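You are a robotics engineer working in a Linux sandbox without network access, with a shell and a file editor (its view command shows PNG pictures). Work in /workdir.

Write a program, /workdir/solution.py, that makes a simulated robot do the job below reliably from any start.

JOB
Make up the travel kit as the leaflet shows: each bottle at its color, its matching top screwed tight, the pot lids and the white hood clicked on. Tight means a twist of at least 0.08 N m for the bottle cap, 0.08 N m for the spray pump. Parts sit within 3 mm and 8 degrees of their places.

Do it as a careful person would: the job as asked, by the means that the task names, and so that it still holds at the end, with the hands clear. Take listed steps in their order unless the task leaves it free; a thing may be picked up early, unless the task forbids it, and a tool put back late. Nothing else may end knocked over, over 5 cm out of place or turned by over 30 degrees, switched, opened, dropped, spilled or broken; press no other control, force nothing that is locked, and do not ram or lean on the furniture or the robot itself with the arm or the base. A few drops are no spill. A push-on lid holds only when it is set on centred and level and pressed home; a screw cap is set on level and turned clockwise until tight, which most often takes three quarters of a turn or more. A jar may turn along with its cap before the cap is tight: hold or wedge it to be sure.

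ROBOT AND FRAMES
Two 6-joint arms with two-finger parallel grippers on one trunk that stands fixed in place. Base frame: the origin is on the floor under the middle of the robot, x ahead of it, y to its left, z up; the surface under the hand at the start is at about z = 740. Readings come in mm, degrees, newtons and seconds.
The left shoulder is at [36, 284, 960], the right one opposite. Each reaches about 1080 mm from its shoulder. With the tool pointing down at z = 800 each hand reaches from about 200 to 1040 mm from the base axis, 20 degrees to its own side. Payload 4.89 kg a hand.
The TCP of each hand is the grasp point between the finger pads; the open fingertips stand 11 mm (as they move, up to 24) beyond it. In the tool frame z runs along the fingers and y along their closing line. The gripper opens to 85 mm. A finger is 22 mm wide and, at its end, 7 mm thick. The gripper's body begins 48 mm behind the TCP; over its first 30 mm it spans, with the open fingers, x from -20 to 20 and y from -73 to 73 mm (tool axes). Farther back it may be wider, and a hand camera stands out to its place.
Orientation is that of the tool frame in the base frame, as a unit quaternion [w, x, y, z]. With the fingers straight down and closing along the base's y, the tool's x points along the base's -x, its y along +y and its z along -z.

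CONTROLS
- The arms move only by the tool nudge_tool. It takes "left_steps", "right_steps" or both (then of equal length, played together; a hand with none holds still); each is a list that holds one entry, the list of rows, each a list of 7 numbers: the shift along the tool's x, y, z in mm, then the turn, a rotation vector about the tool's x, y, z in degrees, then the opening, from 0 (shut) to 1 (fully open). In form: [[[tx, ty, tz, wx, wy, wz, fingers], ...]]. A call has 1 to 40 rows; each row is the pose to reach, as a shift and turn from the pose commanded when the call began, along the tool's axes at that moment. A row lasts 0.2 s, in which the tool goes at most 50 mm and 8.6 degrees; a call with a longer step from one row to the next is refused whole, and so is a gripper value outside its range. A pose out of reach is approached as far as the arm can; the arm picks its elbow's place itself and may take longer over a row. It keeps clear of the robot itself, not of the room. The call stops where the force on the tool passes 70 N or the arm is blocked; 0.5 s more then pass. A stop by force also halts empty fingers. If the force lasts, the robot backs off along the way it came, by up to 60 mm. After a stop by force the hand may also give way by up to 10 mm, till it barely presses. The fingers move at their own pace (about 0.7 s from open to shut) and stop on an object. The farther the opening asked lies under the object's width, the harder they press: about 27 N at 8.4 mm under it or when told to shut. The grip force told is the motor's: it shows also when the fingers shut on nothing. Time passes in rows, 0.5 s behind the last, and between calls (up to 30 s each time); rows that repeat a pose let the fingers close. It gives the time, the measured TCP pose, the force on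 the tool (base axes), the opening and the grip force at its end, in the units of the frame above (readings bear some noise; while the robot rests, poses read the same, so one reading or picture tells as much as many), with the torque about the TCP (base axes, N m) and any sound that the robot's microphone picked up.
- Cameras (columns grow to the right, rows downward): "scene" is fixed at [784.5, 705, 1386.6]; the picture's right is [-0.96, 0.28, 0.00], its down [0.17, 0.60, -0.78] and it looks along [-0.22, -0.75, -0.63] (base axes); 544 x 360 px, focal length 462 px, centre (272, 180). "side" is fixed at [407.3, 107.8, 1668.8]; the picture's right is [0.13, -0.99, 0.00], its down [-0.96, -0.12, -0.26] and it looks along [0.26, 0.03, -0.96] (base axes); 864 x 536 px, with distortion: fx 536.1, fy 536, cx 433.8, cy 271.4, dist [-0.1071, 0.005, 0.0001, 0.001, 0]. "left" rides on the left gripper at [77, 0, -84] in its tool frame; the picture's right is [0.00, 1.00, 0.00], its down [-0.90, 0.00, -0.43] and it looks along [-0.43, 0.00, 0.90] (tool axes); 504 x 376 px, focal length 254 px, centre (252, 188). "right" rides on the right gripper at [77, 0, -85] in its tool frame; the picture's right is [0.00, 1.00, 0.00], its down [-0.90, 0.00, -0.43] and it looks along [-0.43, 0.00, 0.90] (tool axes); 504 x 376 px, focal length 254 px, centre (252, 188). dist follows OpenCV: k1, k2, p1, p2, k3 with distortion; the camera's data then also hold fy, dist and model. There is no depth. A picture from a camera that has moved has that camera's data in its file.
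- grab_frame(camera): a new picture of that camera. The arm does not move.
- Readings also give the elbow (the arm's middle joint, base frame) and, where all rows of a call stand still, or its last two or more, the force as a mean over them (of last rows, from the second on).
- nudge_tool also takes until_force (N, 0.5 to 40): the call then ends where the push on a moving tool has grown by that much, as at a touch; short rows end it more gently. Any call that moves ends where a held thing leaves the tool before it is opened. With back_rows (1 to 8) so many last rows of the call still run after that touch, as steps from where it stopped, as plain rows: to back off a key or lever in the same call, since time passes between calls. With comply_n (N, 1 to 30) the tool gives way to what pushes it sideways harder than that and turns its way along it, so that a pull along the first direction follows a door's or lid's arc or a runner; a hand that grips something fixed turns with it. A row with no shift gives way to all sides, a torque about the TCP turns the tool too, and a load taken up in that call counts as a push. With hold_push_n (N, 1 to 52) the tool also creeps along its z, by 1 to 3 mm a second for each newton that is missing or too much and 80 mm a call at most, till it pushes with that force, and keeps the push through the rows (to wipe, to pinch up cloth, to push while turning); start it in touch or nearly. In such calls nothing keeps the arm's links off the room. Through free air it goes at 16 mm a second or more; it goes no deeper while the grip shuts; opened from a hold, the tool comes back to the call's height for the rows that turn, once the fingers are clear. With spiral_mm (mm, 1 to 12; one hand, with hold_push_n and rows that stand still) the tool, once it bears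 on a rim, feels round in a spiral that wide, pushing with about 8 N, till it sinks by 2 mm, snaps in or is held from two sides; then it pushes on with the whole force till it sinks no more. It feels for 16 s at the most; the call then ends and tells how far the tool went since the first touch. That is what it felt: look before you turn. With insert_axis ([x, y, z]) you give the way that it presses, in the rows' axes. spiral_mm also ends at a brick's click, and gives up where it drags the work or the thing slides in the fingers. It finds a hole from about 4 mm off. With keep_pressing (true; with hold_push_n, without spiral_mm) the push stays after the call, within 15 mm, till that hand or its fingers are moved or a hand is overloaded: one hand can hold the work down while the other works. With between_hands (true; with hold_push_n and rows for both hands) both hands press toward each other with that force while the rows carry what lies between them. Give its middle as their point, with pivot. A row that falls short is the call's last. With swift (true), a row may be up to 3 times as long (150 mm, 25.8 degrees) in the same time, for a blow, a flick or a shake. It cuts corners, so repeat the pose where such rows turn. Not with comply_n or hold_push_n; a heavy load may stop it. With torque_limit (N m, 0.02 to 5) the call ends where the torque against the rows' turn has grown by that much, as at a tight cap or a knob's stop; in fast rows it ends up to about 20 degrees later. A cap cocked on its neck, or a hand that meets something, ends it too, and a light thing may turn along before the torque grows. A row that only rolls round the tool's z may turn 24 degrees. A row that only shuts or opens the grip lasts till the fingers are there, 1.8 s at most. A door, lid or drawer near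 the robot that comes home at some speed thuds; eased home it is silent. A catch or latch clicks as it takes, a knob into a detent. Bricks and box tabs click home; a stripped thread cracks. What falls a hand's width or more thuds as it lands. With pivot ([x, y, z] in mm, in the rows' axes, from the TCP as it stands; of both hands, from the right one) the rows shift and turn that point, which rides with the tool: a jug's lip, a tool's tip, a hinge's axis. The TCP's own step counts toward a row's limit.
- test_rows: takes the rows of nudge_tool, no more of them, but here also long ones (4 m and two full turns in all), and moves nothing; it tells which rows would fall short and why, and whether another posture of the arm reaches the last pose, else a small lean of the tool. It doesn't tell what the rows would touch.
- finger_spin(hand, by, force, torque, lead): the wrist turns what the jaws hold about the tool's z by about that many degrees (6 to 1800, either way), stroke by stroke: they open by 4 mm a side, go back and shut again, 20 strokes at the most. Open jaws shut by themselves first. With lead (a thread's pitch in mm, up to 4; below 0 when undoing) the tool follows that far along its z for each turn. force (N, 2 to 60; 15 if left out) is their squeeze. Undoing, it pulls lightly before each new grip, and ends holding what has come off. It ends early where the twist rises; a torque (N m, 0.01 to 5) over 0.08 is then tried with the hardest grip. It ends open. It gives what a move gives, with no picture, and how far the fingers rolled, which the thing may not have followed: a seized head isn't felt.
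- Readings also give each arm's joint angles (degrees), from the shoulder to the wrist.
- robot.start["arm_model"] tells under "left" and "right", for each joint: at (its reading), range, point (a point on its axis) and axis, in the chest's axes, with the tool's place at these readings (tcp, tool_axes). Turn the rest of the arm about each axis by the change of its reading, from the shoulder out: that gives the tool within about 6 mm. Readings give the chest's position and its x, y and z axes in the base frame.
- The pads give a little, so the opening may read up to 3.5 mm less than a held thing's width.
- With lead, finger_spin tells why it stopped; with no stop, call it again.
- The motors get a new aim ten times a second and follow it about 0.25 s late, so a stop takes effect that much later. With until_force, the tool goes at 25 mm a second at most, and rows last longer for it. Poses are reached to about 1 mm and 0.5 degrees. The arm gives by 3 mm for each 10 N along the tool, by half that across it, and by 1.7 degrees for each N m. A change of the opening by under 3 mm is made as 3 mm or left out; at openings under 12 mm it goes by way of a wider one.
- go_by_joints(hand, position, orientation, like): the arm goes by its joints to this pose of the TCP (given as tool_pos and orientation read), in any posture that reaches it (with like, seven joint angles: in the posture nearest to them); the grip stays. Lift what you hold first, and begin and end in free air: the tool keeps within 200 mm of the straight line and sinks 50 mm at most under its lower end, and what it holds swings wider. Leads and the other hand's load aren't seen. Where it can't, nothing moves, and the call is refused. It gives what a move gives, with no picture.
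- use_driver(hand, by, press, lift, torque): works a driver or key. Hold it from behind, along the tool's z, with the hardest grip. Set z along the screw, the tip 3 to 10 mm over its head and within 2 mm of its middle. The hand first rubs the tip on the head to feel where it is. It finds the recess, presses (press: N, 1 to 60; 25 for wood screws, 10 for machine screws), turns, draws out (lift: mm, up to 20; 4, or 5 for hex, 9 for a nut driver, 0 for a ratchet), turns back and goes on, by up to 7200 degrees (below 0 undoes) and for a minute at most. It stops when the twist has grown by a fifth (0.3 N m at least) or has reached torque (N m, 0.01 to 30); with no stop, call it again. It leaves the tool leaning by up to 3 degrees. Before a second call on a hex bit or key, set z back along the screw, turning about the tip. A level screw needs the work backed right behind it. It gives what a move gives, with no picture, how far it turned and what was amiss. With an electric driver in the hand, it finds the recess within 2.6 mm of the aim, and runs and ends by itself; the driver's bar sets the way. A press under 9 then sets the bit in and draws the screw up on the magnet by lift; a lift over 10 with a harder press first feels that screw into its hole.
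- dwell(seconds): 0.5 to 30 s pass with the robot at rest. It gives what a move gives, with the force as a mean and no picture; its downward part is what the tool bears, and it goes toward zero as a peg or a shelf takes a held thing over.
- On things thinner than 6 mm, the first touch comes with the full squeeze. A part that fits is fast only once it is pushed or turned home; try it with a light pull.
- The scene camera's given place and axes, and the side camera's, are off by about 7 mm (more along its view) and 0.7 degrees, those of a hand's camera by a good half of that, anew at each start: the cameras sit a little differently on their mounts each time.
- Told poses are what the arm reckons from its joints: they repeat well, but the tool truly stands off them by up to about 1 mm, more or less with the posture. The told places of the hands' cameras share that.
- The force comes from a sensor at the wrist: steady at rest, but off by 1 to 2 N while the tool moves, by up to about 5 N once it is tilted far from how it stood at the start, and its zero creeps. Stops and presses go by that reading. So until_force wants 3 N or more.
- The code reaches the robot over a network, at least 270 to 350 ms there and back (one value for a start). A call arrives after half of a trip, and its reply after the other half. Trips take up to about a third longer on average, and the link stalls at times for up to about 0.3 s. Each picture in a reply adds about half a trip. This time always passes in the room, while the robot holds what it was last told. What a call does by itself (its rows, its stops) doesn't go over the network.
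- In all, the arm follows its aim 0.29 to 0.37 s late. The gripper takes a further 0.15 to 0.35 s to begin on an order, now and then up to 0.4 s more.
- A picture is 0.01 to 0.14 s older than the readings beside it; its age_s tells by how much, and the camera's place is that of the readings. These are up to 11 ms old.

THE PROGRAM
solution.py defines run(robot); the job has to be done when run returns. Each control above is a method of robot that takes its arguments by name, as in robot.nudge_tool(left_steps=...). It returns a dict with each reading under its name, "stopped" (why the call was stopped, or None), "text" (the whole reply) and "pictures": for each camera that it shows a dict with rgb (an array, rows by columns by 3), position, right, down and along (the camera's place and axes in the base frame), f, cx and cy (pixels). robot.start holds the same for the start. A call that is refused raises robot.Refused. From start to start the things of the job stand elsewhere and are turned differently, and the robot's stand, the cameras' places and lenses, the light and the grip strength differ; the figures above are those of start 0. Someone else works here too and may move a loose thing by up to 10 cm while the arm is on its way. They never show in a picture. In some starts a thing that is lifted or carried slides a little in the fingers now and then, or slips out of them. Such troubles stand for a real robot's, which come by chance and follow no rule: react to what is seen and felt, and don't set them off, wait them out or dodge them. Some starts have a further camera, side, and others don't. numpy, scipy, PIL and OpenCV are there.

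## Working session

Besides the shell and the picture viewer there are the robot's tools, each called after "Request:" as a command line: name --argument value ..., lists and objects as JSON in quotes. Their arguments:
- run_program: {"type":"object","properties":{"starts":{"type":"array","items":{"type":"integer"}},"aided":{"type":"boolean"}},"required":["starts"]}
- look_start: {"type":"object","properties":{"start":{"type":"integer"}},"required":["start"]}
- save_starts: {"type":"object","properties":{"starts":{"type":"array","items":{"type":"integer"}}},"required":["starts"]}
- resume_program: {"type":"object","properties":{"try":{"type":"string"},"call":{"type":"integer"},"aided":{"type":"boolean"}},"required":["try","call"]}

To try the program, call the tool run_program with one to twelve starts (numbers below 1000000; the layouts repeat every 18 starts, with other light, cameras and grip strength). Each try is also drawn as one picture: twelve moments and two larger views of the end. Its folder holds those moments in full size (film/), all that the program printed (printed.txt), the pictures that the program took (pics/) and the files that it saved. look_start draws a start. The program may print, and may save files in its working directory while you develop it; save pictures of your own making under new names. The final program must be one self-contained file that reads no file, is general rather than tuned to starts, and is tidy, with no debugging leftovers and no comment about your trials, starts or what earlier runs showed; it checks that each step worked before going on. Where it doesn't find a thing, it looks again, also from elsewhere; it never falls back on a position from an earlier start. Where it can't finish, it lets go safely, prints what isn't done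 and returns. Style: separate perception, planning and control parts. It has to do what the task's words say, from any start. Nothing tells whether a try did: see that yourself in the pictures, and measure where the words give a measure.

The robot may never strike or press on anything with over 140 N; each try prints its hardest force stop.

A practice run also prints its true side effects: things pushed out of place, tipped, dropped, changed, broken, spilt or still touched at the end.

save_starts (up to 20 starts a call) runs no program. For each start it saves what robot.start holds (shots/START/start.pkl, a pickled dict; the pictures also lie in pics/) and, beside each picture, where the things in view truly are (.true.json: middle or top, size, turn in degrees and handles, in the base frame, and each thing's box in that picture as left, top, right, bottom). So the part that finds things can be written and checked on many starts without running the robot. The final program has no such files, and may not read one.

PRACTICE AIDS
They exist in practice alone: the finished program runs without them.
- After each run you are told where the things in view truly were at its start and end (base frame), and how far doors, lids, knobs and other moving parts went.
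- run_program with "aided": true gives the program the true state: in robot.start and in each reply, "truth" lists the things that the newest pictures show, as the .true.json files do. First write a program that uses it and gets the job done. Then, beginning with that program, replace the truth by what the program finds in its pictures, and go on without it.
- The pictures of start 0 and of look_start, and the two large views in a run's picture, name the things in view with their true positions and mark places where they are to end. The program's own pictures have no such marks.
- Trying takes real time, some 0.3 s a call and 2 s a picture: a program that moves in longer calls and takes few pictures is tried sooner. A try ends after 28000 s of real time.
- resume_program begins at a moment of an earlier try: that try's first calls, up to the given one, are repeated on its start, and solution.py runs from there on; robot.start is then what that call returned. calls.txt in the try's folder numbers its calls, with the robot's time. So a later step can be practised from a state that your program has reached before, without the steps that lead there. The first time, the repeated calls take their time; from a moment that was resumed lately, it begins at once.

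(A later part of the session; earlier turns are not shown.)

```bash
cd /workdir; cat src/b_models.py src/e_control.py dev/hook.py
```

```text
# ======================================================================================
# Models: the kit
# ======================================================================================

QUARTERS = np.radians(np.concatenate([np.linspace(a, a + 90, 12) for a in (0, 90, 180, 270)]))
QUADRANTS = np.repeat([(1, 1), (-1, 1), (-1, -1), (1, -1)], 12, axis=0)


def section(height, half_x, corner=None, half_y=None):
    """A rounded rectangle at a height; with only a half width given, a circle."""
    return height, half_x, half_y or half_x, half_x if corner is None else corner


def section_outline(height, half_x, half_y, corner):
    flat = QUADRANTS * (half_x - corner, half_y - corner)
    flat = flat + corner * np.c_[np.cos(QUARTERS), np.sin(QUARTERS)]
    return np.c_[flat, np.full(len(flat), height)]


def mark(outline, placement=np.eye(4), facing=Z, weight=1.0):
    """A closed line drawn on a face: a mouth, a rim or a label."""
    return transform(placement, section_outline(*outline)), placement[:3, :3] @ facing, weight


class Shape:
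    """A solid lofted through sections stacked along its own z, with lines marked on its faces.

    colours names the colour of each band between two sections; patches, if given, are the points,
    normals and colours to look for instead.
    """

    SPACING = 2.5

    def __init__(self, sections, colours, marks=(), patches=None):
        self.sections = np.array(sections, float)
        self.height = self.sections[-1, 0]
        self.middle = Z * self.height / 2
        self.is_round = bool(np.all(self.sections[:, 1] == self.sections[:, 3]))
        self.colours = [colours] * (len(sections) - 1) if isinstance(colours, str) else colours
        self.rings = np.array([section_outline(*s) for s in self.sections])
        self.corners = self.rings.reshape(-1, 3)
        self.radius = length(self.corners - self.middle).max()
        self.marks, self.patches = marks, patches

    @cached_property
    def facet_normals(self):
        """Normals by band and facet, with the foot as the first band and the top as the last."""
        between = (QUARTERS + np.r_[QUARTERS[1:], 2 * np.pi]) / 2
        outward = np.c_[np.cos(between), np.sin(between)]
        extent = np.sum(self.rings[..., :2] * outward, axis=-1)
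        rise = np.diff(self.sections[:, 0])[:, None, None]
        bands = unit(np.concatenate([outward * rise, -np.diff(extent, axis=0)[..., None]], -1))
        level = np.tile(Z, (1, len(between), 1))
        return np.concatenate([-level, bands, level])

    @cached_property
    def edges(self):
        """Points that may show as an edge: place, direction, both faces' normals, weight.

        The weight holds where both faces are seen; on the outline every point counts in full.
        """
        normals, groups = self.facet_normals, []
        colours = [self.colours[0], *self.colours, self.colours[-1]]
        for i, ring in enumerate(self.rings):
            points, directions, side = along_outline(ring, self.SPACING)
            below, above = normals[i][side], normals[i + 1][side]
            weight = 0.4 * (angle_between(below, above) > 40) + 0.6 * (colours[i] != colours[i + 1])
            groups.append((points, directions, below, above, weight))
        for i, (low, high) in enumerate(zip(self.rings, self.rings[1:])):
            count = round((high[0, 2] - low[0, 2]) / self.SPACING)
            for part in (np.arange(count) + 0.5) / max(count, 1):
                groups.append((low + part * (high - low), unit(high - low), normals[i + 1],
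                               np.roll(normals[i + 1], 1, axis=0), np.zeros(len(low))))
        for outline, facing, weight in self.marks:
            points, directions, _ = along_outline(outline, self.SPACING)
            facing = np.tile(facing, (len(points), 1))
            groups.append((points, directions, facing, facing, np.full(len(points), weight)))
        return [np.concatenate(column) for column in zip(*groups)]

    def skin(self, spacing):
        """Points all over the surface, with their normals and colours."""
        rings = [self.rings[0] * (0, 0, 1), *self.rings, self.rings[-1] * (0, 0, 1)]
        colours = [self.colours[0], *self.colours, self.colours[-1]]
        groups = []
        for low, high, normals, colour in zip(rings, rings[1:], self.facet_normals, colours):
            count = max(1, round(length(high - low).max() / spacing))
            for part in (np.arange(count) + 0.5) / count:
                points, _, side = along_outline(low + part * (high - low), spacing)
                groups.append((points, normals[side], np.full(len(points), colour)))
        return [np.concatenate(column) for column in zip(*groups)]

    @cached_property
    def dense_skin(self):
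        return np.vstack([self.skin(1.0)[0], self.corners])

    @cached_property
    def coarse_skin(self):
        return self.skin(6.0)[0]

    @cached_property
    def paint(self):
        """The surface points whose colour tells this shape apart."""
        if self.patches is not None:
            return self.patches
        points, normals, colours = self.skin(self.radius / 7)
        keep = np.ones(len(points), bool)
        for outline, facing, _ in self.marks:
            if abs(facing[2]) < 0.5:
                keep &= ~np.all((points > outline.min(0) - 1) & (points < outline.max(0) + 1), 1)
        return points[keep], normals[keep], colours[keep]

    @cached_property
    def anchor(self):
        """The shape's most telling colour and the middle of what bears it."""
        points, _, names = self.paint
        name = min(set(names), key=lambda n: n == "white")
        return name, Z * points[names == name, 2].mean()

    def contains(self, points, margin=0.0):
        """Which points, given in the shape's own frame, lie deeper inside than margin."""
        heights = self.sections[:, 0] + 1e-6 * np.arange(len(self.sections))
        half_x, half_y, corner = (np.interp(points[..., 2], heights, column)
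                                  for column in self.sections[:, 1:].T)
        dx = np.abs(points[..., 0]) - half_x + corner
        dy = np.abs(points[..., 1]) - half_y + corner
        outside = (np.hypot(np.maximum(dx, 0), np.maximum(dy, 0))
                   + np.minimum(np.maximum(dx, dy), 0) - corner)
        return ((outside < -margin) & (points[..., 2] > margin)
                & (points[..., 2] < self.height - margin))


def bottle_shape(colour):
    labels = [mark(section(17, 10, 0.1, 11.2), turn(Z, yaw) @ shift(Z * 36.8) @ turn(Y, 90))
              for yaw in (0, 90, 180, 270)]
    return Shape([section(0, 16.8, 4.5), section(61.3, 16.8, 4.5), section(65, 12, 9),
                  section(65, 9.5), section(78, 9.5)],
                 colour, labels + [mark(section(78, 7.1))])


def top_shape(radius, height, mouth, colour):
    """A cap, lid or hood: a cylinder that is open below."""
    return Shape([section(0, radius), section(height, radius)], colour,
                 [mark(section(0, mouth), facing=-Z)])


def stand_shape(half_width, height):
    return Shape([section(0, half_width, 4), section(height, half_width, 4)], "white",
                 [mark(section(height, 4.6))])


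# The caddy's frame lies on the table under its middle; y points to the leaflet behind it.
CADDY_TOP = 28.0
BOTTLE_POCKETS = {"teal": (-54, 26, 6), "yellow": (0, 26, 6), "pink": (54, 26, 6)}
POT_POCKETS = ((-54, -30.5, 18), (54, -30.5, 18))
FUNNEL_HOLE = (0, -30.5, 13)


def caddy_shape():
    marks, patches = [], []
    for colour, (x, y, _) in BOTTLE_POCKETS.items():
        place = shift((x, y, CADDY_TOP))
        marks += [mark(section(0, half, 0.1), place) for half in (18.2, 22.3)]
        rim = along_outline(mark(section(0, 20.25, 0.1), place)[0], 8)[0]
        patches += [(point, Z, colour) for point in rim]
    for x, y, _ in POT_POCKETS:
        marks.append(mark(section(0, 20), shift((x, y, CADDY_TOP)), weight=0.3))
    marks.append(mark(section(0, 5), shift((*FUNNEL_HOLE[:2], CADDY_TOP)), weight=0.6))
    patches += [(np.array([x, y, CADDY_TOP]), Z, "dark")
                for x in range(-75, 76, 25) for y in (-48, -28, -8)]
    return Shape([section(0, 85, 8, 58), section(CADDY_TOP, 85, 8, 58)], "dark", marks,
                 patches=[np.array(column) for column in zip(*patches)])


CADDY = caddy_shape()
PUMP_STAND = stand_shape(17.7, 56)
FUNNEL_STAND = stand_shape(15, 14)
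TRAY = Shape([section(0, 47, 11), section(26, 50, 11)], "red")


@dataclass(frozen=True, eq=False)
class Kind:
    """A kind of part: its shape, how it may lie, and where the pads take it."""
    name: str
    shape: Shape
    tilts: tuple
    width: float
    grip_height: float
    grip_depths: tuple
    stands_firm: bool = True


BOTTLES = {colour: Kind(f"{colour} bottle", bottle_shape(colour), (0, 90), 34, 50, (8, 3, 14))
           for colour in BOTTLE_POCKETS}
CAPS = {colour: Kind(f"{colour} cap", top_shape(13.05, 16.6, 10.8, colour), (0, 90, 180), 26.2,
                     8.3, (5.5, 3)) for colour in ("teal", "yellow")}
PUMP = Kind("spray pump", Shape(
    [section(h, r) for h, r in ((0, 1.5), (38.5, 1.5), (45, 3.5), (52, 3.5), (52, 13.2),
                                (68.5, 13.2), (68.5, 9.3), (74.5, 9.3), (74.5, 6.5), (87.5, 6.5))],
    ["white"] * 3 + ["pink"] * 3 + ["white"] * 3), (90,), 26, 60, (5, 3), False)
HOOD = Kind("hood", top_shape(12, 23.6, 10, "white"), (0, 90, 180), 24.1, 13, (7, 3))
POT = Kind("pot", Shape(
    [section(0, 18.55), section(20, 18.55), section(20, 17.15), section(26.6, 17.15)],
    "white", [mark(section(26.6, 14.2))]), (0, 90, 180), 37.1, 14, (1.5, 7))
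LID = Kind("pot lid", top_shape(19.55, 12, 17.5, "blue"), (0, 90, 180), 39.5, 6, (4, 2.5))
FUNNEL = Kind("funnel", Shape(
    [section(0, 4), section(17, 4), section(33, 16.3), section(44, 17.2)], "orange",
    [mark(section(44, 15.5), weight=0.7)]), (0, 68, 180), 34.6, 38.5, (5, 2.5), False)


@dataclass(eq=False)
class Body:
    """A thing in the room, at the pose where it was last seen."""
    shape: Shape
    pose: np.ndarray
    kind: Kind = None

    @property
    def centre(self):
        return transform(self.pose, self.shape.middle)

    @property
    def tilt(self):
        return angle_between(self.pose[:3, 2], Z)

    @property
    def heights(self):
        heights = transform(self.pose, self.shape.corners)[:, 2]
        return heights.min(), heights.max()


# ======================================================================================
# Models: the robot
# ======================================================================================

FULL_GAP = 85.0
CAMERA_ON_TOOL = make_pose(np.array([[0, -0.902, -0.431], [1, 0, 0], [0, -0.431, 0.902]]),
                           (77, 0, -84.5))


def fingertip(gap):
    """How far the fingertips stand beyond the TCP at an opening."""
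    return np.sqrt(57.5 ** 2 - (gap / 2 - 5.5) ** 2) - 33


def finger_prisms(gap):
    """The convex pieces of the finger on the tool's +y side: (y, z) outline, half width in x."""
    y, z = gap / 2, fingertip(gap)
    crank = 56 + 0.2 * gap
    return [([(y, z), (y + 7.5, z), (y + 7.5, z - 38), (y, z - 38)], 11),
            ([(y + 7, z - 4), (y + 14, z - 9), (y + 15, z - 38), (y + 2, z - 50)], 11),
            ([(y + 2, z - 37), (y + 16, z - 34), (y + 34, z - 45), (y + 34, z - 56),
              (y + 2, z - 52)], 14),
            ([(y + 1, z - 42), (y + 8, z - 37), (y + 15, z - 44), (20, -80), (5, -70)], 19.5),
            ([(y + 20, z - 50), (y + 34, z - 48), (crank + 3, -72), (crank, -92), (35, -92)], 14)]


@lru_cache(maxsize=None)
def gripper_points(gap):
    """Points on the gripper and its camera, in the tool frame."""
    groups = []
    for index, (outline, half) in enumerate(finger_prisms(gap)):
        spacing = 5 if index < 2 else 9
        flat = np.vstack([outline, along_outline(outline, spacing + 2)[0]])
        for x in np.linspace(-half, half, int(2 * half / spacing) + 1):
            groups += [np.c_[np.full(len(flat), x), flat * (side, 1)] for side in (1, -1)]
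    blocks = [((-20, 20), (-38, 38), (-75, -48)), ((-30, 30), (-42, 42), (-100, -75)),
              ((-58, 42), (-42, 42), (-185, -100)), ((-58, -33), (-19, 19), (-100, -82)),
              ((42, 108), (-24, 24), (-125, -78))]
    for block in blocks:
        axes = [np.linspace(a, b, int((b - a) / 14) + 2) for a, b in block]
        grid = np.array(list(itertools.product(*axes)))
        on_side = np.isin(grid[:, 0], block[0]) | np.isin(grid[:, 1], block[1])
        groups.append(grid[on_side | (grid[:, 2] == block[2][1])])
    return np.vstack(groups)


class ArmModel:
    """Closed-form kinematics of one arm in its working posture, elbow up."""

    UPPER_ARM, FOREARM, SIDEWAYS, WRIST_LINK, HAND = 425.0, 392.0, 134.0, 100.0, 242.0
    LIMITS = np.array([(-150, 150), (-80, 105), (14, 150), (-20, 215), (25, 155), (-168, 168)])
    BALL = unit(np.array([p for p in itertools.product((-1, 0, 1), (-1, 0, 1), (-1, 0)) if any(p)]))

    def __init__(self, side, start):
        self.mirror = np.array([1, -1 if side == "left" else 1, 1])
        self.base = np.add(start["chest position"], start["arm_model"][side]["point"][0])

    def solve(self, tools):
        """For a stack of tool poses: the joint angles, and the places of elbow and wrist joints."""
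        x, z = tools[:, :3, 0] * self.mirror, tools[:, :3, 2] * self.mirror
        wrist = (tools[:, :3, 3] - self.base) * self.mirror - self.HAND * z
        with np.errstate(invalid="ignore"):
            pan = np.radians(azimuth(wrist)) - np.arcsin(self.SIDEWAYS / length(wrist[:, :2]))
            out = np.c_[np.cos(pan), np.sin(pan), 0 * pan]
            across = np.cross(Z, out)
            link = unit(np.cross(z, across))
            knuckle = wrist - self.WRIST_LINK * link
            forearm_end = knuckle - self.SIDEWAYS * across
            span = length(forearm_end)
            a, b = self.UPPER_ARM, self.FOREARM
            bend = np.arccos((span ** 2 - a ** 2 - b ** 2) / (2 * a * b))
        lift = (np.arctan2(np.sum(forearm_end * out, 1), forearm_end[:, 2])
                - np.arctan2(b * np.sin(bend), a + b * np.cos(bend)))
        pitch = lift + bend + np.pi / 2 - np.arctan2(np.sum(link * out, 1), link[:, 2])
        roll = np.arctan2(np.sum(np.cross(x, link) * z, 1), -np.sum(link * x, 1))
        angles = np.degrees(np.c_[pan, lift, bend, pitch, np.arccos(np.sum(z * across, 1)), roll])
        elbow = a * (out * np.sin(lift)[:, None] + Z * np.cos(lift)[:, None])
        joints = np.stack([elbow, forearm_end, knuckle, wrist], axis=1)
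        return angles, joints * self.mirror + self.base

    def slack(self, tools):
        """How far the joints stay from their limits at each pose; below 0 it is out of reach."""
        angles = self.solve(tools)[0]
        room = np.minimum(angles - self.LIMITS[:, 0], self.LIMITS[:, 1] - angles).min(axis=1)
        return np.nan_to_num(room, nan=-90)

    def link_points(self, tools):
        """Points on the underside of the forearm and the wrist."""
        elbow, forearm_end, knuckle, wrist = np.nan_to_num(self.solve(tools)[1]).swapaxes(0, 1)
        centres = [wrist, knuckle, forearm_end, (wrist + knuckle) / 2]
        centres += [forearm_end + part * (elbow - forearm_end) for part in (0.2, 0.4)]
        return np.concatenate([centre[:, None] + 62 * self.BALL for centre in centres], axis=1)


# ======================================================================================
# Control
# ======================================================================================


class Hand:
    """One arm with its gripper and camera."""

    def __init__(self, robot, side):
        self.robot, self.side = robot, side
        self.model = ArmModel(side, robot.start)
        self.calibration = Calibration()
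        self.sounds = []
        self._read(robot.start)
        self.opening = min(self.gap, FULL_GAP)
        self._forget_aim()

    def _read(self, reply):
        w, x, y, z = reply[f"{self.side}_orientation"]
        self.pose = make_pose(Rotation.from_quat([x, y, z, w]).as_matrix(),
                              reply[f"{self.side}_tool_pos"])
        self.gap = reply[f"{self.side}_finger_gap"]
        self.squeeze = reply[f"{self.side}_gripper_force"]
        self.force = np.array(reply[f"{self.side}_wrist_force"])
        self.sounds += [line for line in reply["text"].splitlines() if line.startswith("heard")]

    def _forget_aim(self):
        self.aim, self.arrivals = self.pose.copy(), 0

    def _refine_aim(self):
        """Rows count from the commanded pose, which the arrivals in free air tell on average."""
        miss = self.pose[:3, 3] - self.aim[:3, 3]
        twist = rotation_vector(self.pose @ inverse(self.aim))
        self.arrivals = 1 if length(miss) > 2.2 or length(twist) > 1.5 else self.arrivals + 1
        share = 1 / min(self.arrivals, 8)
        self.aim = shift(share * miss) @ turned_about(self.aim, self.aim[:3, 3], share * twist)

    def _send(self, poses, **options):
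        rows = []
        for pose in poses:
            step = inverse(self.aim) @ pose
            rows.append([*step[:3, 3].tolist(), *rotation_vector(step).tolist(),
                         float(self.opening / FULL_GAP)])
        reply = self.robot.nudge_tool(**{f"{self.side}_steps": [rows]}, **options)
        self._read(reply)
        self.aim = poses[-1].copy()
        stop = reply["stopped"] or ""
        if stop and "as much as was asked" not in stop:
            self._forget_aim()
            raise Setback(stop.split(";")[0])
        return bool(stop)

    def _divide(self, poses, step):
        rows, last = [], self.aim
        for pose in poses:
            way, twist = pose[:3, 3] - last[:3, 3], rotation_vector(pose @ inverse(last))
            count = int(max(length(way) / step, length(twist) / 8.2)) + 1
            rows += [shift(t * way) @ turned_about(last, last[:3, 3], t * twist)
                     for t in np.arange(1, count + 1) / count]
            last = pose
        return rows

    def move(self, *poses, step=32):
        """Go through free air along these poses."""
        rows = self._divide([*poses, poses[-1]], step)
        for first in range(0, len(rows), 21):
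            self._send(rows[first:first + 21])
        self._refine_aim()

    def travel(self, relief, goal, load=()):
        """Go to goal, or as close above it as is free, with load as points in the tool frame."""
        carried = np.vstack([gripper_points(round(self.gap)), *load])
        route = plan_route(self.model, relief, self.aim, goal, carried)
        self.move(*route)
        if length(self.pose[:3, 3] - route[-1][:3, 3]) > 6:
            self.move(route[-1])
        if length(self.pose[:3, 3] - route[-1][:3, 3]) > 6:
            raise Setback("the arm fell short of its goal")

    def feel(self, goal, force, step):
        """Go straight toward goal until something pushes back; tells whether something did."""
        direction = unit(goal[:3, 3] - self.aim[:3, 3])
        rows = self._divide([goal], step)
        for first in range(0, len(rows), 40):
            if self._send(rows[first:first + 40], until_force=force):
                short = (self.pose[:3, 3] - self.aim[:3, 3]) @ direction
                self.aim = shift(short * direction) @ self.aim
                return True
        return False

    def set_opening(self, opening):
        self.opening = opening
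        self._send([self.aim])

    def look(self):
        picture = self.robot.grab_frame(camera=self.side)["pictures"][self.side]
        return View(picture, self.calibration, self.pose, self.gap)

    def hoist(self, height):
        self.move(raised(self.aim, height))

    def grip(self, width):
        """Shut the fingers; tells whether they stopped on something of this width."""
        self.set_opening(0.0)
        return -4.0 < self.gap - width < 2.5

    def twist(self, angle, torque, lead):
        """Turn what is between the fingers; tells whether the twist rose to the torque."""
        reply = self.robot.finger_spin(hand=self.side, by=angle, force=20, torque=torque, lead=lead)
        self._read(reply)
        self._forget_aim()
        self.opening = self.gap
        return "torque asked" in (reply["stopped"] or "")



# ---- development hooks (not part of the final program)
import pickle, time, traceback
_LOG=open('log.txt','w'); _REC=[]; _T=[0.0]; _TRUTH=[None]
np.set_printoptions(suppress=True,precision=1,linewidth=200)
def _log(*a): print('[%d %.0f]'%(len(_REC),_T[0]),*a,file=_LOG,flush=True)
class _Proxy:
    def __init__(s,r): s._r=r; s.start=r.start; s.Refused=r.Refused
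    def __getattr__(s,k):
        def call(**kw):
            o=getattr(s._r,k)(**kw); _REC.append((k,kw,o)); _T[0]=o.get('time',_T[0])
            if 'truth' in o: _TRUTH[0]=o['truth']
            ex=[l[:110] for l in o['text'].split('\n') if l and not l.startswith(('left','right','chest','time','stops so far','truth','stopped: the force on the tool changed'))]
            if ex and k!='grab_frame': _log('   ',k,ex)
            return o
        return call
def _true(b):
    if not _TRUTH[0] or b.kind is None: return ''
    c=[t for t in _TRUTH[0] if b.kind.name.split()[-1] in t['name'].split()[-1]]
    if not c: return ''
    t=min(c,key=lambda t:length(b.centre-t['centre'])); return 'err %s tilt %s'%(b.centre-t['centre'],t['tilt'])
def _wrap(owner,name,after):
    g=globals(); f=getattr(owner,name) if owner else g[name]
    def w(*a,**k):
        t0=time.process_time(); r=f(*a,**k); after(r,time.process_time()-t0,*a,**k); return r
    setattr(owner,name,w) if owner else g.__setitem__(name,w)
_V=[None]
_wrap(None,'judge',lambda r,t,*a,**k:_V.__setitem__(0,r))
def _v(): return 'e%.2f c%.2f s%.1f'%(_V[0].edges,_V[0].colour,_V[0].seen)
_track=Bench.track
def _tr(s,part,views,*a,**k):
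    c=part.centre; r=_track(s,part,views,*a,**k)
    if len(views)==1 or not r: _log('  track',part.kind.name,r,_v(),'d',part.centre-c,_true(part))
    return r
Bench.track=_tr
_tc=Bench.track_caddy
def _tc2(s,v):
    p=s.caddy.pose; _tc(s,v); _log('  caddy',_v(),'d',(s.caddy.pose-p)[:3,3],'yaw %.2f'%azimuth(s.caddy.pose[:3,0]))
Bench.track_caddy=_tc2
_wrap(Bench,'update',lambda r,t,s,v:_log('survey %.0fs'%t,len(v),len(s.fixtures),'; '.join('%s %s t%.0f %.2f'%(b.kind.name,transform(inverse(s.caddy.pose),b.centre).round(),b.tilt,judge(b,v,s.bodies(b)).score) for b in s.loose),'MISSING',[k.name for k in s.missing()]))
_wrap(Job,'calibrate',lambda r,t,s,a:_log('cal',a,_v(),s.bench.caddy.pose[:3,3],s.hands[a].calibration.correction[:3,3]))
_wrap(None,'plan_move',lambda r,t,m,ac,rel,part,seat:_log('PLAN',part.kind.name,'%.1fs'%t,'direct' if r[1] else 'STAGE','cost %.1f arm %d open %.0f'%(r[0].cost,r[0].arm,r[0].opening),'lean/yaw',[(round(length(l)),round(y)) for l,y in (lean_and_yaw(p@r[0].grasp) for p in (r[0].source,r[0].target))],'z %.1f'%r[0].grasp[2,3]))
_wrap(None,'fit_in_hand',lambda r,t,p,v,*a:_log('  inhand',_v(),r and ((r.centre-p.centre)@v.tool[:3,:3],rotation_vector(r.pose@inverse(p.pose))@v.tool[:3,:3],_true(p),_true(r))))
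_wrap(Hand,'feel',lambda r,t,s,goal,force,step:_log('  feel',force,r,'above goal',(s.pose-goal)[:3,3],'F',s.force))
_wrap(Hand,'grip',lambda r,t,s,w:_log('  grip',r,s.gap,s.squeeze))
_si=Setback.__init__
Setback.__init__=lambda s,m:(_si(s,m),_log('SETBACK',m))[0]
_run=run
def run(robot):
    try: _run(_Proxy(robot))
    finally:
        pickle.dump((robot.start,_REC),open('rec.pkl','wb')); print('cpu %.0f'%time.process_time())
```

```bash
cd /workdir; cat src/c1_perception.py src/c2_search.py
```

```text
# ======================================================================================
# Perception: pictures, and fitting shapes to their edges
# ======================================================================================


@dataclass
class Calibration:
    """How a camera truly sits relative to its told place, and how it shows the caddy's grey."""
    correction: np.ndarray = field(default_factory=lambda: np.eye(4))
    grey: tuple = (54, 52, 49)


def ramp(values, zero, one):
    return np.clip((values - zero) / (one - zero), 0, 1)


class View:
    """One picture with its camera."""

    OPPONENTS = np.array([[0.3, 0.45, 0.25], [0.9, -0.9, 0], [0.45, 0.45, -0.9]], np.float32)

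    # Hue, its tolerance, and the saturations at which a pixel begins to count and counts fully.
    HUES = {"pink": (342, 16, 0.15, 0.35), "yellow": (44, 11, 0.35, 0.58),
            "teal": (174, 26, 0.15, 0.38), "blue": (216, 20, 0.2, 0.35),
            "orange": (21, 12, 0.4, 0.55), "red": (8, 11, 0.4, 0.55)}

    def __init__(self, picture, calibration=None, tool=None, gap=None):
        self.rgb = cv2.GaussianBlur(np.asarray(picture["rgb"], np.float32), (0, 0), 0.7)
        axes = np.column_stack([picture["right"], picture["down"], picture["along"]])
        self.told = make_pose(Rotation.from_matrix(axes).as_matrix(), picture["position"])
        self.focal = picture["f"]
        self.centre = np.array([picture["cx"], picture["cy"]]) - 0.5
        self.radial = picture.get("dist", (0, 0))[:2]
        self.calibration, self.tool, self.gap = calibration or Calibration(), tool, gap
        self.colour_maps = {}

    @property
    def pose(self):
        return self.told @ self.calibration.correction

    def to_camera(self, points):
        return (points - self.pose[:3, 3]) @ self.pose[:3, :3]

    def project(self, points):
        local = self.to_camera(points)
        flat = np.clip(local[..., :2] / np.maximum(local[..., 2:], 1), -4, 4)
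        if self.radial[0]:
            r2 = np.minimum(np.sum(flat ** 2, axis=-1, keepdims=True), 2)
            flat = flat * (1 + self.radial[0] * r2 + self.radial[1] * r2 ** 2)
        return flat * self.focal + self.centre

    @cached_property
    def clear(self):
        """The pixels that are not behind the fingers or on the picture's border."""
        hidden = np.zeros(self.rgb.shape[:2], np.uint8)
        if self.tool is not None:
            for (outline, half), side in itertools.product(finger_prisms(self.gap), (1, -1)):
                corners = np.array([(x, side * y, z) for y, z in outline for x in (-half, half)])
                pixels = self.project(transform(self.tool, corners)).astype(np.int32)
                cv2.fillConvexPoly(hidden, cv2.convexHull(pixels), 1)
            hidden[-25:] = 1
        hidden[[0, -1]] = hidden[:, [0, -1]] = 1
        return cv2.dilate(hidden, np.ones((5, 5), np.uint8)) == 0

    def cells(self, pixels):
        height, width = self.rgb.shape[:2]
        cells = (pixels + 0.5).astype(int)
        return np.clip(cells[..., 1], 0, height - 1), np.clip(cells[..., 0], 0, width - 1)

    def shows(self, points):
        return self.clear[self.cells(self.project(points))]

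    def colour(self, name):
        """How much each pixel looks like the named colour, from 0 to 1."""
        if name not in self.colour_maps:
            balanced = self.rgb / np.float32(self.calibration.grey)
            hue, saturation, value = cv2.split(cv2.cvtColor(balanced, cv2.COLOR_RGB2HSV))
            if name == "dark":
                likeness = ramp(value, 2.0, 1.4) * ramp(saturation, 0.45, 0.3)
            elif name == "white":
                warmth = (balanced[..., 0] - balanced[..., 2]) / (value + 0.1)
                likeness = (ramp(saturation, 0.34, 0.26) * ramp(value, 0.7, 1.1)
                            * ramp(warmth, -0.025, 0.005))
            else:
                middle, tolerance, low, high = self.HUES[name]
                likeness = (ramp(np.abs(wrapped(hue - middle)), tolerance, tolerance / 2)
                            * ramp(saturation, low, high) * ramp(value, 0.3, 0.55))
            self.colour_maps[name] = likeness.astype(np.float32)
        return self.colour_maps[name]

    def likeness(self, pixels, names):
        """How much each pixel looks like the colour named for it."""
        cells = self.cells(pixels)
        return sum(self.colour(name)[cells] * (names == name) for name in set(names))

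    @cached_property
    def gradients(self):
        """Slopes of brightness and colour along columns and rows, in units of a faint edge."""
        planes = self.rgb @ self.OPPONENTS.T
        slopes = [cv2.Sobel(planes, cv2.CV_32F, dx, 1 - dx) / 8 for dx in (1, 0)]
        grain = np.median(np.hypot(length(slopes[0]), length(slopes[1])))
        faint = max(2 * grain, 0.02 * np.percentile(planes[..., 0], 70))
        return [slope / faint for slope in slopes]

    @cached_property
    def edge_maps(self):
        """For eight directions: how distinct an edge with that normal is close to each pixel."""
        gx, gy = self.gradients
        angles = np.arange(8) * np.pi / 8
        sizes = [length(gx * np.float32(np.cos(a)) + gy * np.float32(np.sin(a))) for a in angles]
        nets = (np.maximum(size - 1.2 * sizes[i - 4], 0) for i, size in enumerate(sizes))
        return np.array([cv2.dilate(net ** 2 / (net ** 2 + 3), np.ones((3, 3))) for net in nets])

    def edges_near(self, pixels, normals, reach):
        """Along each normal: the offsets at which edges cross it, and how distinct they are."""
        steps = np.arange(-np.ceil(reach) - 1, np.ceil(reach) + 2)
        tangents = normals[:, ::-1] * (-1, 1)
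        across = along = 0
        for side in (-1.0, 0.0, 1.0):
            spots = (pixels + side * tangents)[:, None] + steps[:, None] * normals[:, None]
            gx, gy = (cv2.remap(slope, spots.astype(np.float32), None, cv2.INTER_CUBIC)
                      for slope in self.gradients)
            across += (gx * normals[:, None, :1] + gy * normals[:, None, 1:]) / 3
            along += (gx * tangents[:, None, :1] + gy * tangents[:, None, 1:]) / 3
        size = length(across)
        before, here, after = size[:, :-2], size[:, 1:-1], size[:, 2:]
        peak = (here >= before) & (here > after)
        offsets = steps[1:-1] + peak * (before - after) / (2 * (before + after - 2 * here) - 1e-9)
        net = np.maximum(here - 1.2 * length(along)[:, 1:-1], 0)
        return offsets, peak * net ** 2 / (net ** 2 + 1.5)


def in_sight(points, eye, bodies):
    """Which points the eye sees past these bodies."""
    free = np.ones(len(points), bool)
    rays = unit(eye - points)
    for body in bodies:
        depth = np.sum((body.centre - points) * rays, axis=1)
        miss = length(points + depth[:, None] * rays - body.centre)
        near = np.flatnonzero(free & (miss < body.shape.radius) & (depth > -body.shape.radius))
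        if len(near):
            first = np.maximum(depth[near] - body.shape.radius, 1.2)
            runs = first[:, None] + np.linspace(0, 2 * body.shape.radius, 32)
            spots = points[near, None] + runs[..., None] * rays[near, None]
            free[near] = ~body.shape.contains(transform(inverse(body.pose), spots), 0.6).any(1)
    return free


def facing_edges(body, eye):
    """The body's edges as they show from eye: points, directions and weights."""
    points, directions, normals_a, normals_b, weights = body.shape.edges
    rays = transform(inverse(body.pose), eye) - points
    front_a, front_b = np.sum(normals_a * rays, 1) > 0, np.sum(normals_b * rays, 1) > 0
    weights = np.where(front_a != front_b, 1.0, weights * front_a)
    keep = weights > 0
    return transform(body.pose, points[keep]), directions[keep] @ body.pose[:3, :3].T, weights[keep]


class Trace:
    """A body's visible edge points in one view, with the picture's edges found near them."""

    def __init__(self, body, view, others, reach):
        points, directions, weights = facing_edges(body, view.pose[:3, 3])
        keep = view.shows(points)
        keep[keep] = in_sight(points[keep], view.pose[:3, 3], [body, *others])
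        self.share = weights[keep].sum() / weights.sum()
        points, directions = points[keep], directions[keep]
        self.view, self.points = view, transform(inverse(body.pose), points)
        self.scale = view.focal / length(body.centre - view.pose[:3, 3])
        self.reach = max(reach * self.scale, 1.5)
        self.pixels = view.project(points)
        run = view.project(points + directions) - self.pixels
        self.normals = unit(run)[:, ::-1] * (-1, 1)
        self.weights = weights[keep] * np.minimum(length(run), 1)
        if len(points):
            self.offsets, self.strengths = view.edges_near(self.pixels, self.normals, self.reach)

    def match(self, pose, width):
        """How far each point is from its likeliest edge, and how much that is trusted."""
        now = np.sum((self.view.project(transform(pose, self.points)) - self.pixels)
                     * self.normals, axis=1)
        misses = self.offsets - now[:, None]
        odds = self.strengths * np.exp(-0.5 * (misses / width) ** 2)
        total = odds.sum(axis=1)
        miss = np.sum(odds ** 2 * misses, axis=1) / (np.sum(odds ** 2, axis=1) + 1e-12)
        return miss, self.weights * total / (total + 0.3)

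    def slopes(self, pose, pivot):
        """How the points move along their normals with a twist of the body, and of the camera."""
        points = transform(pose, self.points)
        local = self.view.to_camera(points)
        pull = np.c_[self.normals, -np.sum(self.normals * local[:, :2], 1) / local[:, 2]]
        pull *= self.view.focal / local[:, 2:]
        world = pull @ self.view.pose[:3, :3].T
        return (np.c_[world, np.radians(np.cross(points - pivot, world))],
                -np.c_[pull, np.radians(np.cross(local, pull))])

    def agreement(self):
        """The share of the edge points that lie on an edge of the picture."""
        width = max(1.0, 0.7 * self.scale)
        hits = np.max(self.strengths * np.exp(-0.5 * (self.offsets / width) ** 2), axis=1)
        return hits @ self.weights / self.weights.sum()


def trace_all(body, views, others, reach):
    traces = (Trace(body, view, others, reach) for view in views)
    return [trace for trace in traces if trace.share > 0.2]


def fit_pose(body, views, spread, others=(), axes=np.eye(3), reaches=(5, 3, 1.5), camera=None):
    """A copy of the body, moved onto the edges of the views.

    spread tells how far it may shift along and turn about the axes. With a calibration given as
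    camera, that camera's place on its hand is corrected along with the pose.
    """
    fitted = Body(body.shape, body.pose, body.kind)
    basis = np.kron(np.eye(2), axes)
    prior = 1 / np.r_[spread, (4, 4, 4, 0.4, 0.4, 0.4) if camera else ()] ** 2
    moved = np.zeros(len(prior))
    for reach in reaches:
        traces = trace_all(fitted, views, others, reach)
        for narrowing in (0.6, 0.45, 0.35):
            normal, pull = np.diag(prior), -prior * moved
            for trace in traces:
                miss, trust = trace.match(fitted.pose, max(narrowing * trace.reach, 0.7))
                of_body, of_camera = trace.slopes(fitted.pose, fitted.centre)
                slopes = np.c_[of_body @ basis, of_camera][:, :len(prior)]
                normal += slopes.T @ (slopes * trust[:, None])
                pull += slopes.T @ (miss * trust)
            step = np.linalg.solve(normal, pull)
            moved += step
            twist = basis @ step[:6]
            fitted.pose = shift(twist[:3]) @ turned_about(fitted.pose, fitted.centre, twist[3:])
            if camera:
                camera.correction = camera.correction @ shift(step[6:9]) @ turn(step[9:])
    return fitted


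def facing_paint(body, view, others):
    """The body's coloured points that the view's camera faces and sees, and their colours."""
    points, normals, names = body.shape.paint
    points, eye = transform(body.pose, points), view.pose[:3, 3]
    keep = np.sum(normals @ body.pose[:3, :3].T * unit(eye - points), axis=1) > 0.3
    keep[keep] = in_sight(points[keep], eye, [body, *others])
    return points[keep], names[keep]


@dataclass
class Verdict:
    """How well a body agrees with some views."""
    edges: float = 0.0
    colour: float = 0.0
    seen: float = 0.0
    evidence: float = -np.inf

    @property
    def score(self):
        return self.edges * ramp(self.colour, 0.2, 0.7)


def judge(body, views, others=()):
    traces = trace_all(body, views, others, 1.5)
    if not traces:
        return Verdict()
    agreement = np.array([trace.agreement() for trace in traces])
    shares = np.array([trace.share for trace in traces])
    likeness = [[0.0]]
    for trace in traces:
        points, names = facing_paint(body, trace.view, others)
        shown = trace.view.shows(points)
        if shown.any():
            likeness.append(trace.view.likeness(trace.view.project(points[shown]), names[shown]))
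    return Verdict(agreement @ shares / shares.sum(), np.concatenate(likeness).mean(), shares.sum(),
                   (agreement - 0.35) @ [trace.weights.sum() for trace in traces])


# ======================================================================================
# Perception: finding things
# ======================================================================================

TABLE_GUESS = 740.0
WORK_AREA = ((-370, 245), (-225, 100))
CONVINCING, PLAUSIBLE = 0.55, 0.36
ON_TABLE = (4, 4, 0.05, 0.05, 0.05, 6)
ANYHOW = (6, 6, 6, 12, 12, 12)


def spot_caddy(view):
    """The place where a view shows three rims of the right colours in a row: score and body."""
    step = 3.0
    x, y = np.meshgrid(np.arange(200, 1200, step), np.arange(-700, 700, step))
    plane = np.stack([x, y, np.full(x.shape, TABLE_GUESS + CADDY_TOP)], axis=-1)
    pixels = view.project(plane).astype(np.float32)

    def seen_from_above(colour, inner, outer):
        radius = step * np.hypot(*np.mgrid[-10:11, -10:11])
        ring = np.float32((radius >= inner) & (radius <= outer))
        flat = cv2.remap(view.colour(colour) * view.clear, pixels, None, cv2.INTER_LINEAR)
        return cv2.filter2D(flat, -1, ring / ring.sum())

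    hollow = seen_from_above("dark", 0, 12) ** 2
    rims = {colour: np.sqrt(np.maximum(seen_from_above(colour, 17, 27) * hollow, 0))
            for colour in BOTTLE_POCKETS}
    best = (0.0, None)
    for yaw in range(0, 360, 3):
        scores = 1.0
        for colour, pocket in BOTTLE_POCKETS.items():
            dx, dy = transform(turn(Z, yaw), np.array(pocket))[:2] / step
            scores = scores * cv2.warpAffine(rims[colour], np.array([[1, 0, -dx], [0, 1, -dy]]),
                                             x.shape[::-1])
        if scores.max() > best[0]:
            place = plane.reshape(-1, 3)[scores.argmax()] - Z * CADDY_TOP
            best = (scores.max(), Body(CADDY, shift(place) @ turn(Z, yaw)))
    return best


def find_caddy(views):
    """The caddy as the clearest of these views shows it, or None."""
    found = []
    for view in views:
        score, caddy = spot_caddy(view)
        if score > 0.002:
            caddy = fit_pose(caddy, [view], (8, 8, 0.1, 0.01, 0.01, 4), reaches=(8, 5, 3))
            verdict = judge(caddy, [view])
            if verdict.score > PLAUSIBLE and verdict.seen > 0.5:
                found.append((verdict.score * verdict.seen, caddy))
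    return max(found, key=lambda pair: pair[0])[1] if found else None


def caddy_grey(caddy, views):
    """The colour in which these views show the caddy's grey top."""
    samples = []
    for view in views:
        points, names = facing_paint(caddy, view, ())
        points = points[(names == "dark") & view.shows(points)]
        samples.append(view.rgb[view.cells(view.project(points))])
    return tuple(np.median(np.vstack(samples), axis=0))


def resting_orientations(shape, tilt):
    if tilt in (0, 180):
        yaws = [0] if shape.is_round else range(0, 90, 15)
    else:
        yaws = range(0, 360, 15)
    return [turn(Z, yaw) @ turn(X, tilt) for yaw in yaws]


def support_height(caddy, points):
    """The height of what lies under these points: the caddy's top, or else the table."""
    local = transform(inverse(caddy.pose), points) * (1, 1, 0) + Z
    return caddy.pose[2, 3] + CADDY_TOP * CADDY.contains(local)


def coarse_scores(body, offsets, views):
    """How well the body, shifted by each offset, agrees with the views in outline and colour."""
    totals = np.full((5, len(offsets)), 1e-6)
    for view in views:
        if not view.shows(body.centre + offsets).any():
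            continue
        points, directions, weights = facing_edges(body, view.pose[:3, 3])
        keep = np.arange(len(points)) % (len(points) // 70 + 1) == 0
        keep[keep] = in_sight(points[keep], view.pose[:3, 3], [body])
        points, directions, weights = points[keep], directions[keep], weights[keep]
        run = view.project(points + directions) - view.project(points)
        bins = np.rint(azimuth(run) / 22.5 + 4).astype(int) % 8
        cells = view.cells(view.project(points + offsets[:, None]))
        shown = view.clear[cells] * weights / weights.sum()
        totals[0] += np.sum(view.edge_maps[(bins, *cells)] * shown, axis=1)
        totals[1] += shown.sum(axis=1)
        points, names = facing_paint(body, view, ())
        points, names = points[::len(points) // 30 + 1], names[::len(points) // 30 + 1]
        pixels = view.project(points + offsets[:, None])
        shown = view.clear[view.cells(pixels)]
        totals[2] += np.sum(view.likeness(pixels, names) * shown, axis=1)
        totals[3] += shown.sum(axis=1)
    return totals[0] / (totals[1] + 0.3) * ramp(totals[2] / (totals[3] + 1), 0.1, 0.8)


def scan(shape, tilt, caddy, views, others, count):
    """The most promising poses of a shape that rests at this tilt somewhere in the work area."""
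    grid = np.array(list(itertools.product(*(np.arange(a, b, 3.0) for a, b in WORK_AREA), [0])))
    spots = transform(caddy.pose, grid)
    colour, anchor = shape.anchor
    spots[:, 2] = (support_height(caddy, spots)
                   - transform(turn(X, tilt), shape.corners - anchor)[:, 2].min())
    votes = np.full((2, len(spots)), 1e-6)
    for view in views:
        cells = view.cells(view.project(spots))
        votes += view.clear[cells] * np.array([cv2.blur(view.colour(colour), (11, 11))[cells],
                                               np.ones(len(spots))])
    keep = (votes[0] > 0.3 * votes[1]) & (votes[1] > 0.5)
    for other in others:
        keep[keep] = ~other.shape.contains(transform(inverse(other.pose), spots[keep]), -3)
    spots, tiles = spots[keep], (grid[keep, :2] // 48) @ (1, 100)
    found = []
    for tile in np.unique(tiles):
        near = spots[tiles == tile]
        for orientation in resting_orientations(shape, tilt):
            body = Body(shape, shift(near.mean(0)) @ orientation @ shift(-anchor))
            scores = coarse_scores(body, near - near.mean(0), views)
            found.append((scores.max(), shift(near[scores.argmax()] - near.mean(0)) @ body.pose))
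    poses = []
    for _, pose in sorted(found, key=lambda pair: -pair[0]):
        if len(poses) < count and not any(
                length(transform(pose, anchor) - transform(other, anchor)) < 8
                and length(rotation_vector(pose @ inverse(other))) < 25 for other in poses):
            poses.append(pose)
    return poses


def overlaps(body, others):
    points, _, names = body.shape.paint
    points = transform(body.pose, points[names == body.shape.anchor[0]])
    return any(other.shape.contains(transform(inverse(other.pose), points), 2).mean() > 0.12
               for other in others if other.shape is not CADDY)


def find(shape, tilts, caddy, views, others, guesses=()):
    """The body of this shape that the views show best apart from others, or None.

    guesses are poses to try first. The shape is then searched for as resting at each tilt, and
    at last as leaning on something.
    """
    obstacles, tried = [caddy, *others], list(guesses)

    def fits(poses, spread, reaches=(5, 3, 1.5)):
        bodies = (fit_pose(Body(shape, pose), views, spread, obstacles, reaches=reaches)
                  for pose in poses)
        judged = [(judge(body, views, obstacles), body) for body in bodies]
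        return [(verdict, body) for verdict, body in judged
                if verdict.score > PLAUSIBLE and verdict.seen > 0.7 and not overlaps(body, others)]

    def convinced():
        return any(verdict.score > CONVINCING for verdict, _ in candidates)

    candidates = fits(guesses, ON_TABLE)
    for tilt in tilts:
        if not convinced():
            poses = scan(shape, tilt, caddy, views, others, 5)
            candidates += fits(poses, ON_TABLE)
            tried += poses
    if not convinced() and tilts != (0,):
        candidates += [(replace(verdict, edges=verdict.edges - 0.08), body)
                       for verdict, body in fits(tried, ANYHOW, (9, 7, 5, 3, 1.5))]
    if not candidates:
        return None
    verdict, body = max(candidates, key=lambda pair: pair[0].score)
    ends = [(judge(body, views, obstacles), body)]
    if 180 in tilts:
        ends += fits([body.pose @ shift(2 * shape.middle) @ turn(X, 180)], ON_TABLE)
    return max(ends, key=lambda pair: pair[0].evidence)[1]


def fit_in_hand(part, view, others=()):
    """The held part as the hand's own view shows it, or None; it may have slid between the pads."""
    axes = view.tool[:3, :3]
    best = (Verdict(), None)
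    for slide in [(0, 0, 0)] + [(x, 0, z) for z in (0, 7, 14, -7) for x in (0, -7, 7) if x or z]:
        moved = Body(part.shape, shift(axes @ slide) @ part.pose, part.kind)
        fitted = fit_pose(moved, [view], (3, 0.1, 3, 0.1, 3, 0.1), others, axes)
        verdict = judge(fitted, [view], others)
        if verdict.score > best[0].score:
            best = (verdict, fitted)
        if verdict.score > CONVINCING:
            break
    return best[1] if best[0].score > PLAUSIBLE else None
```

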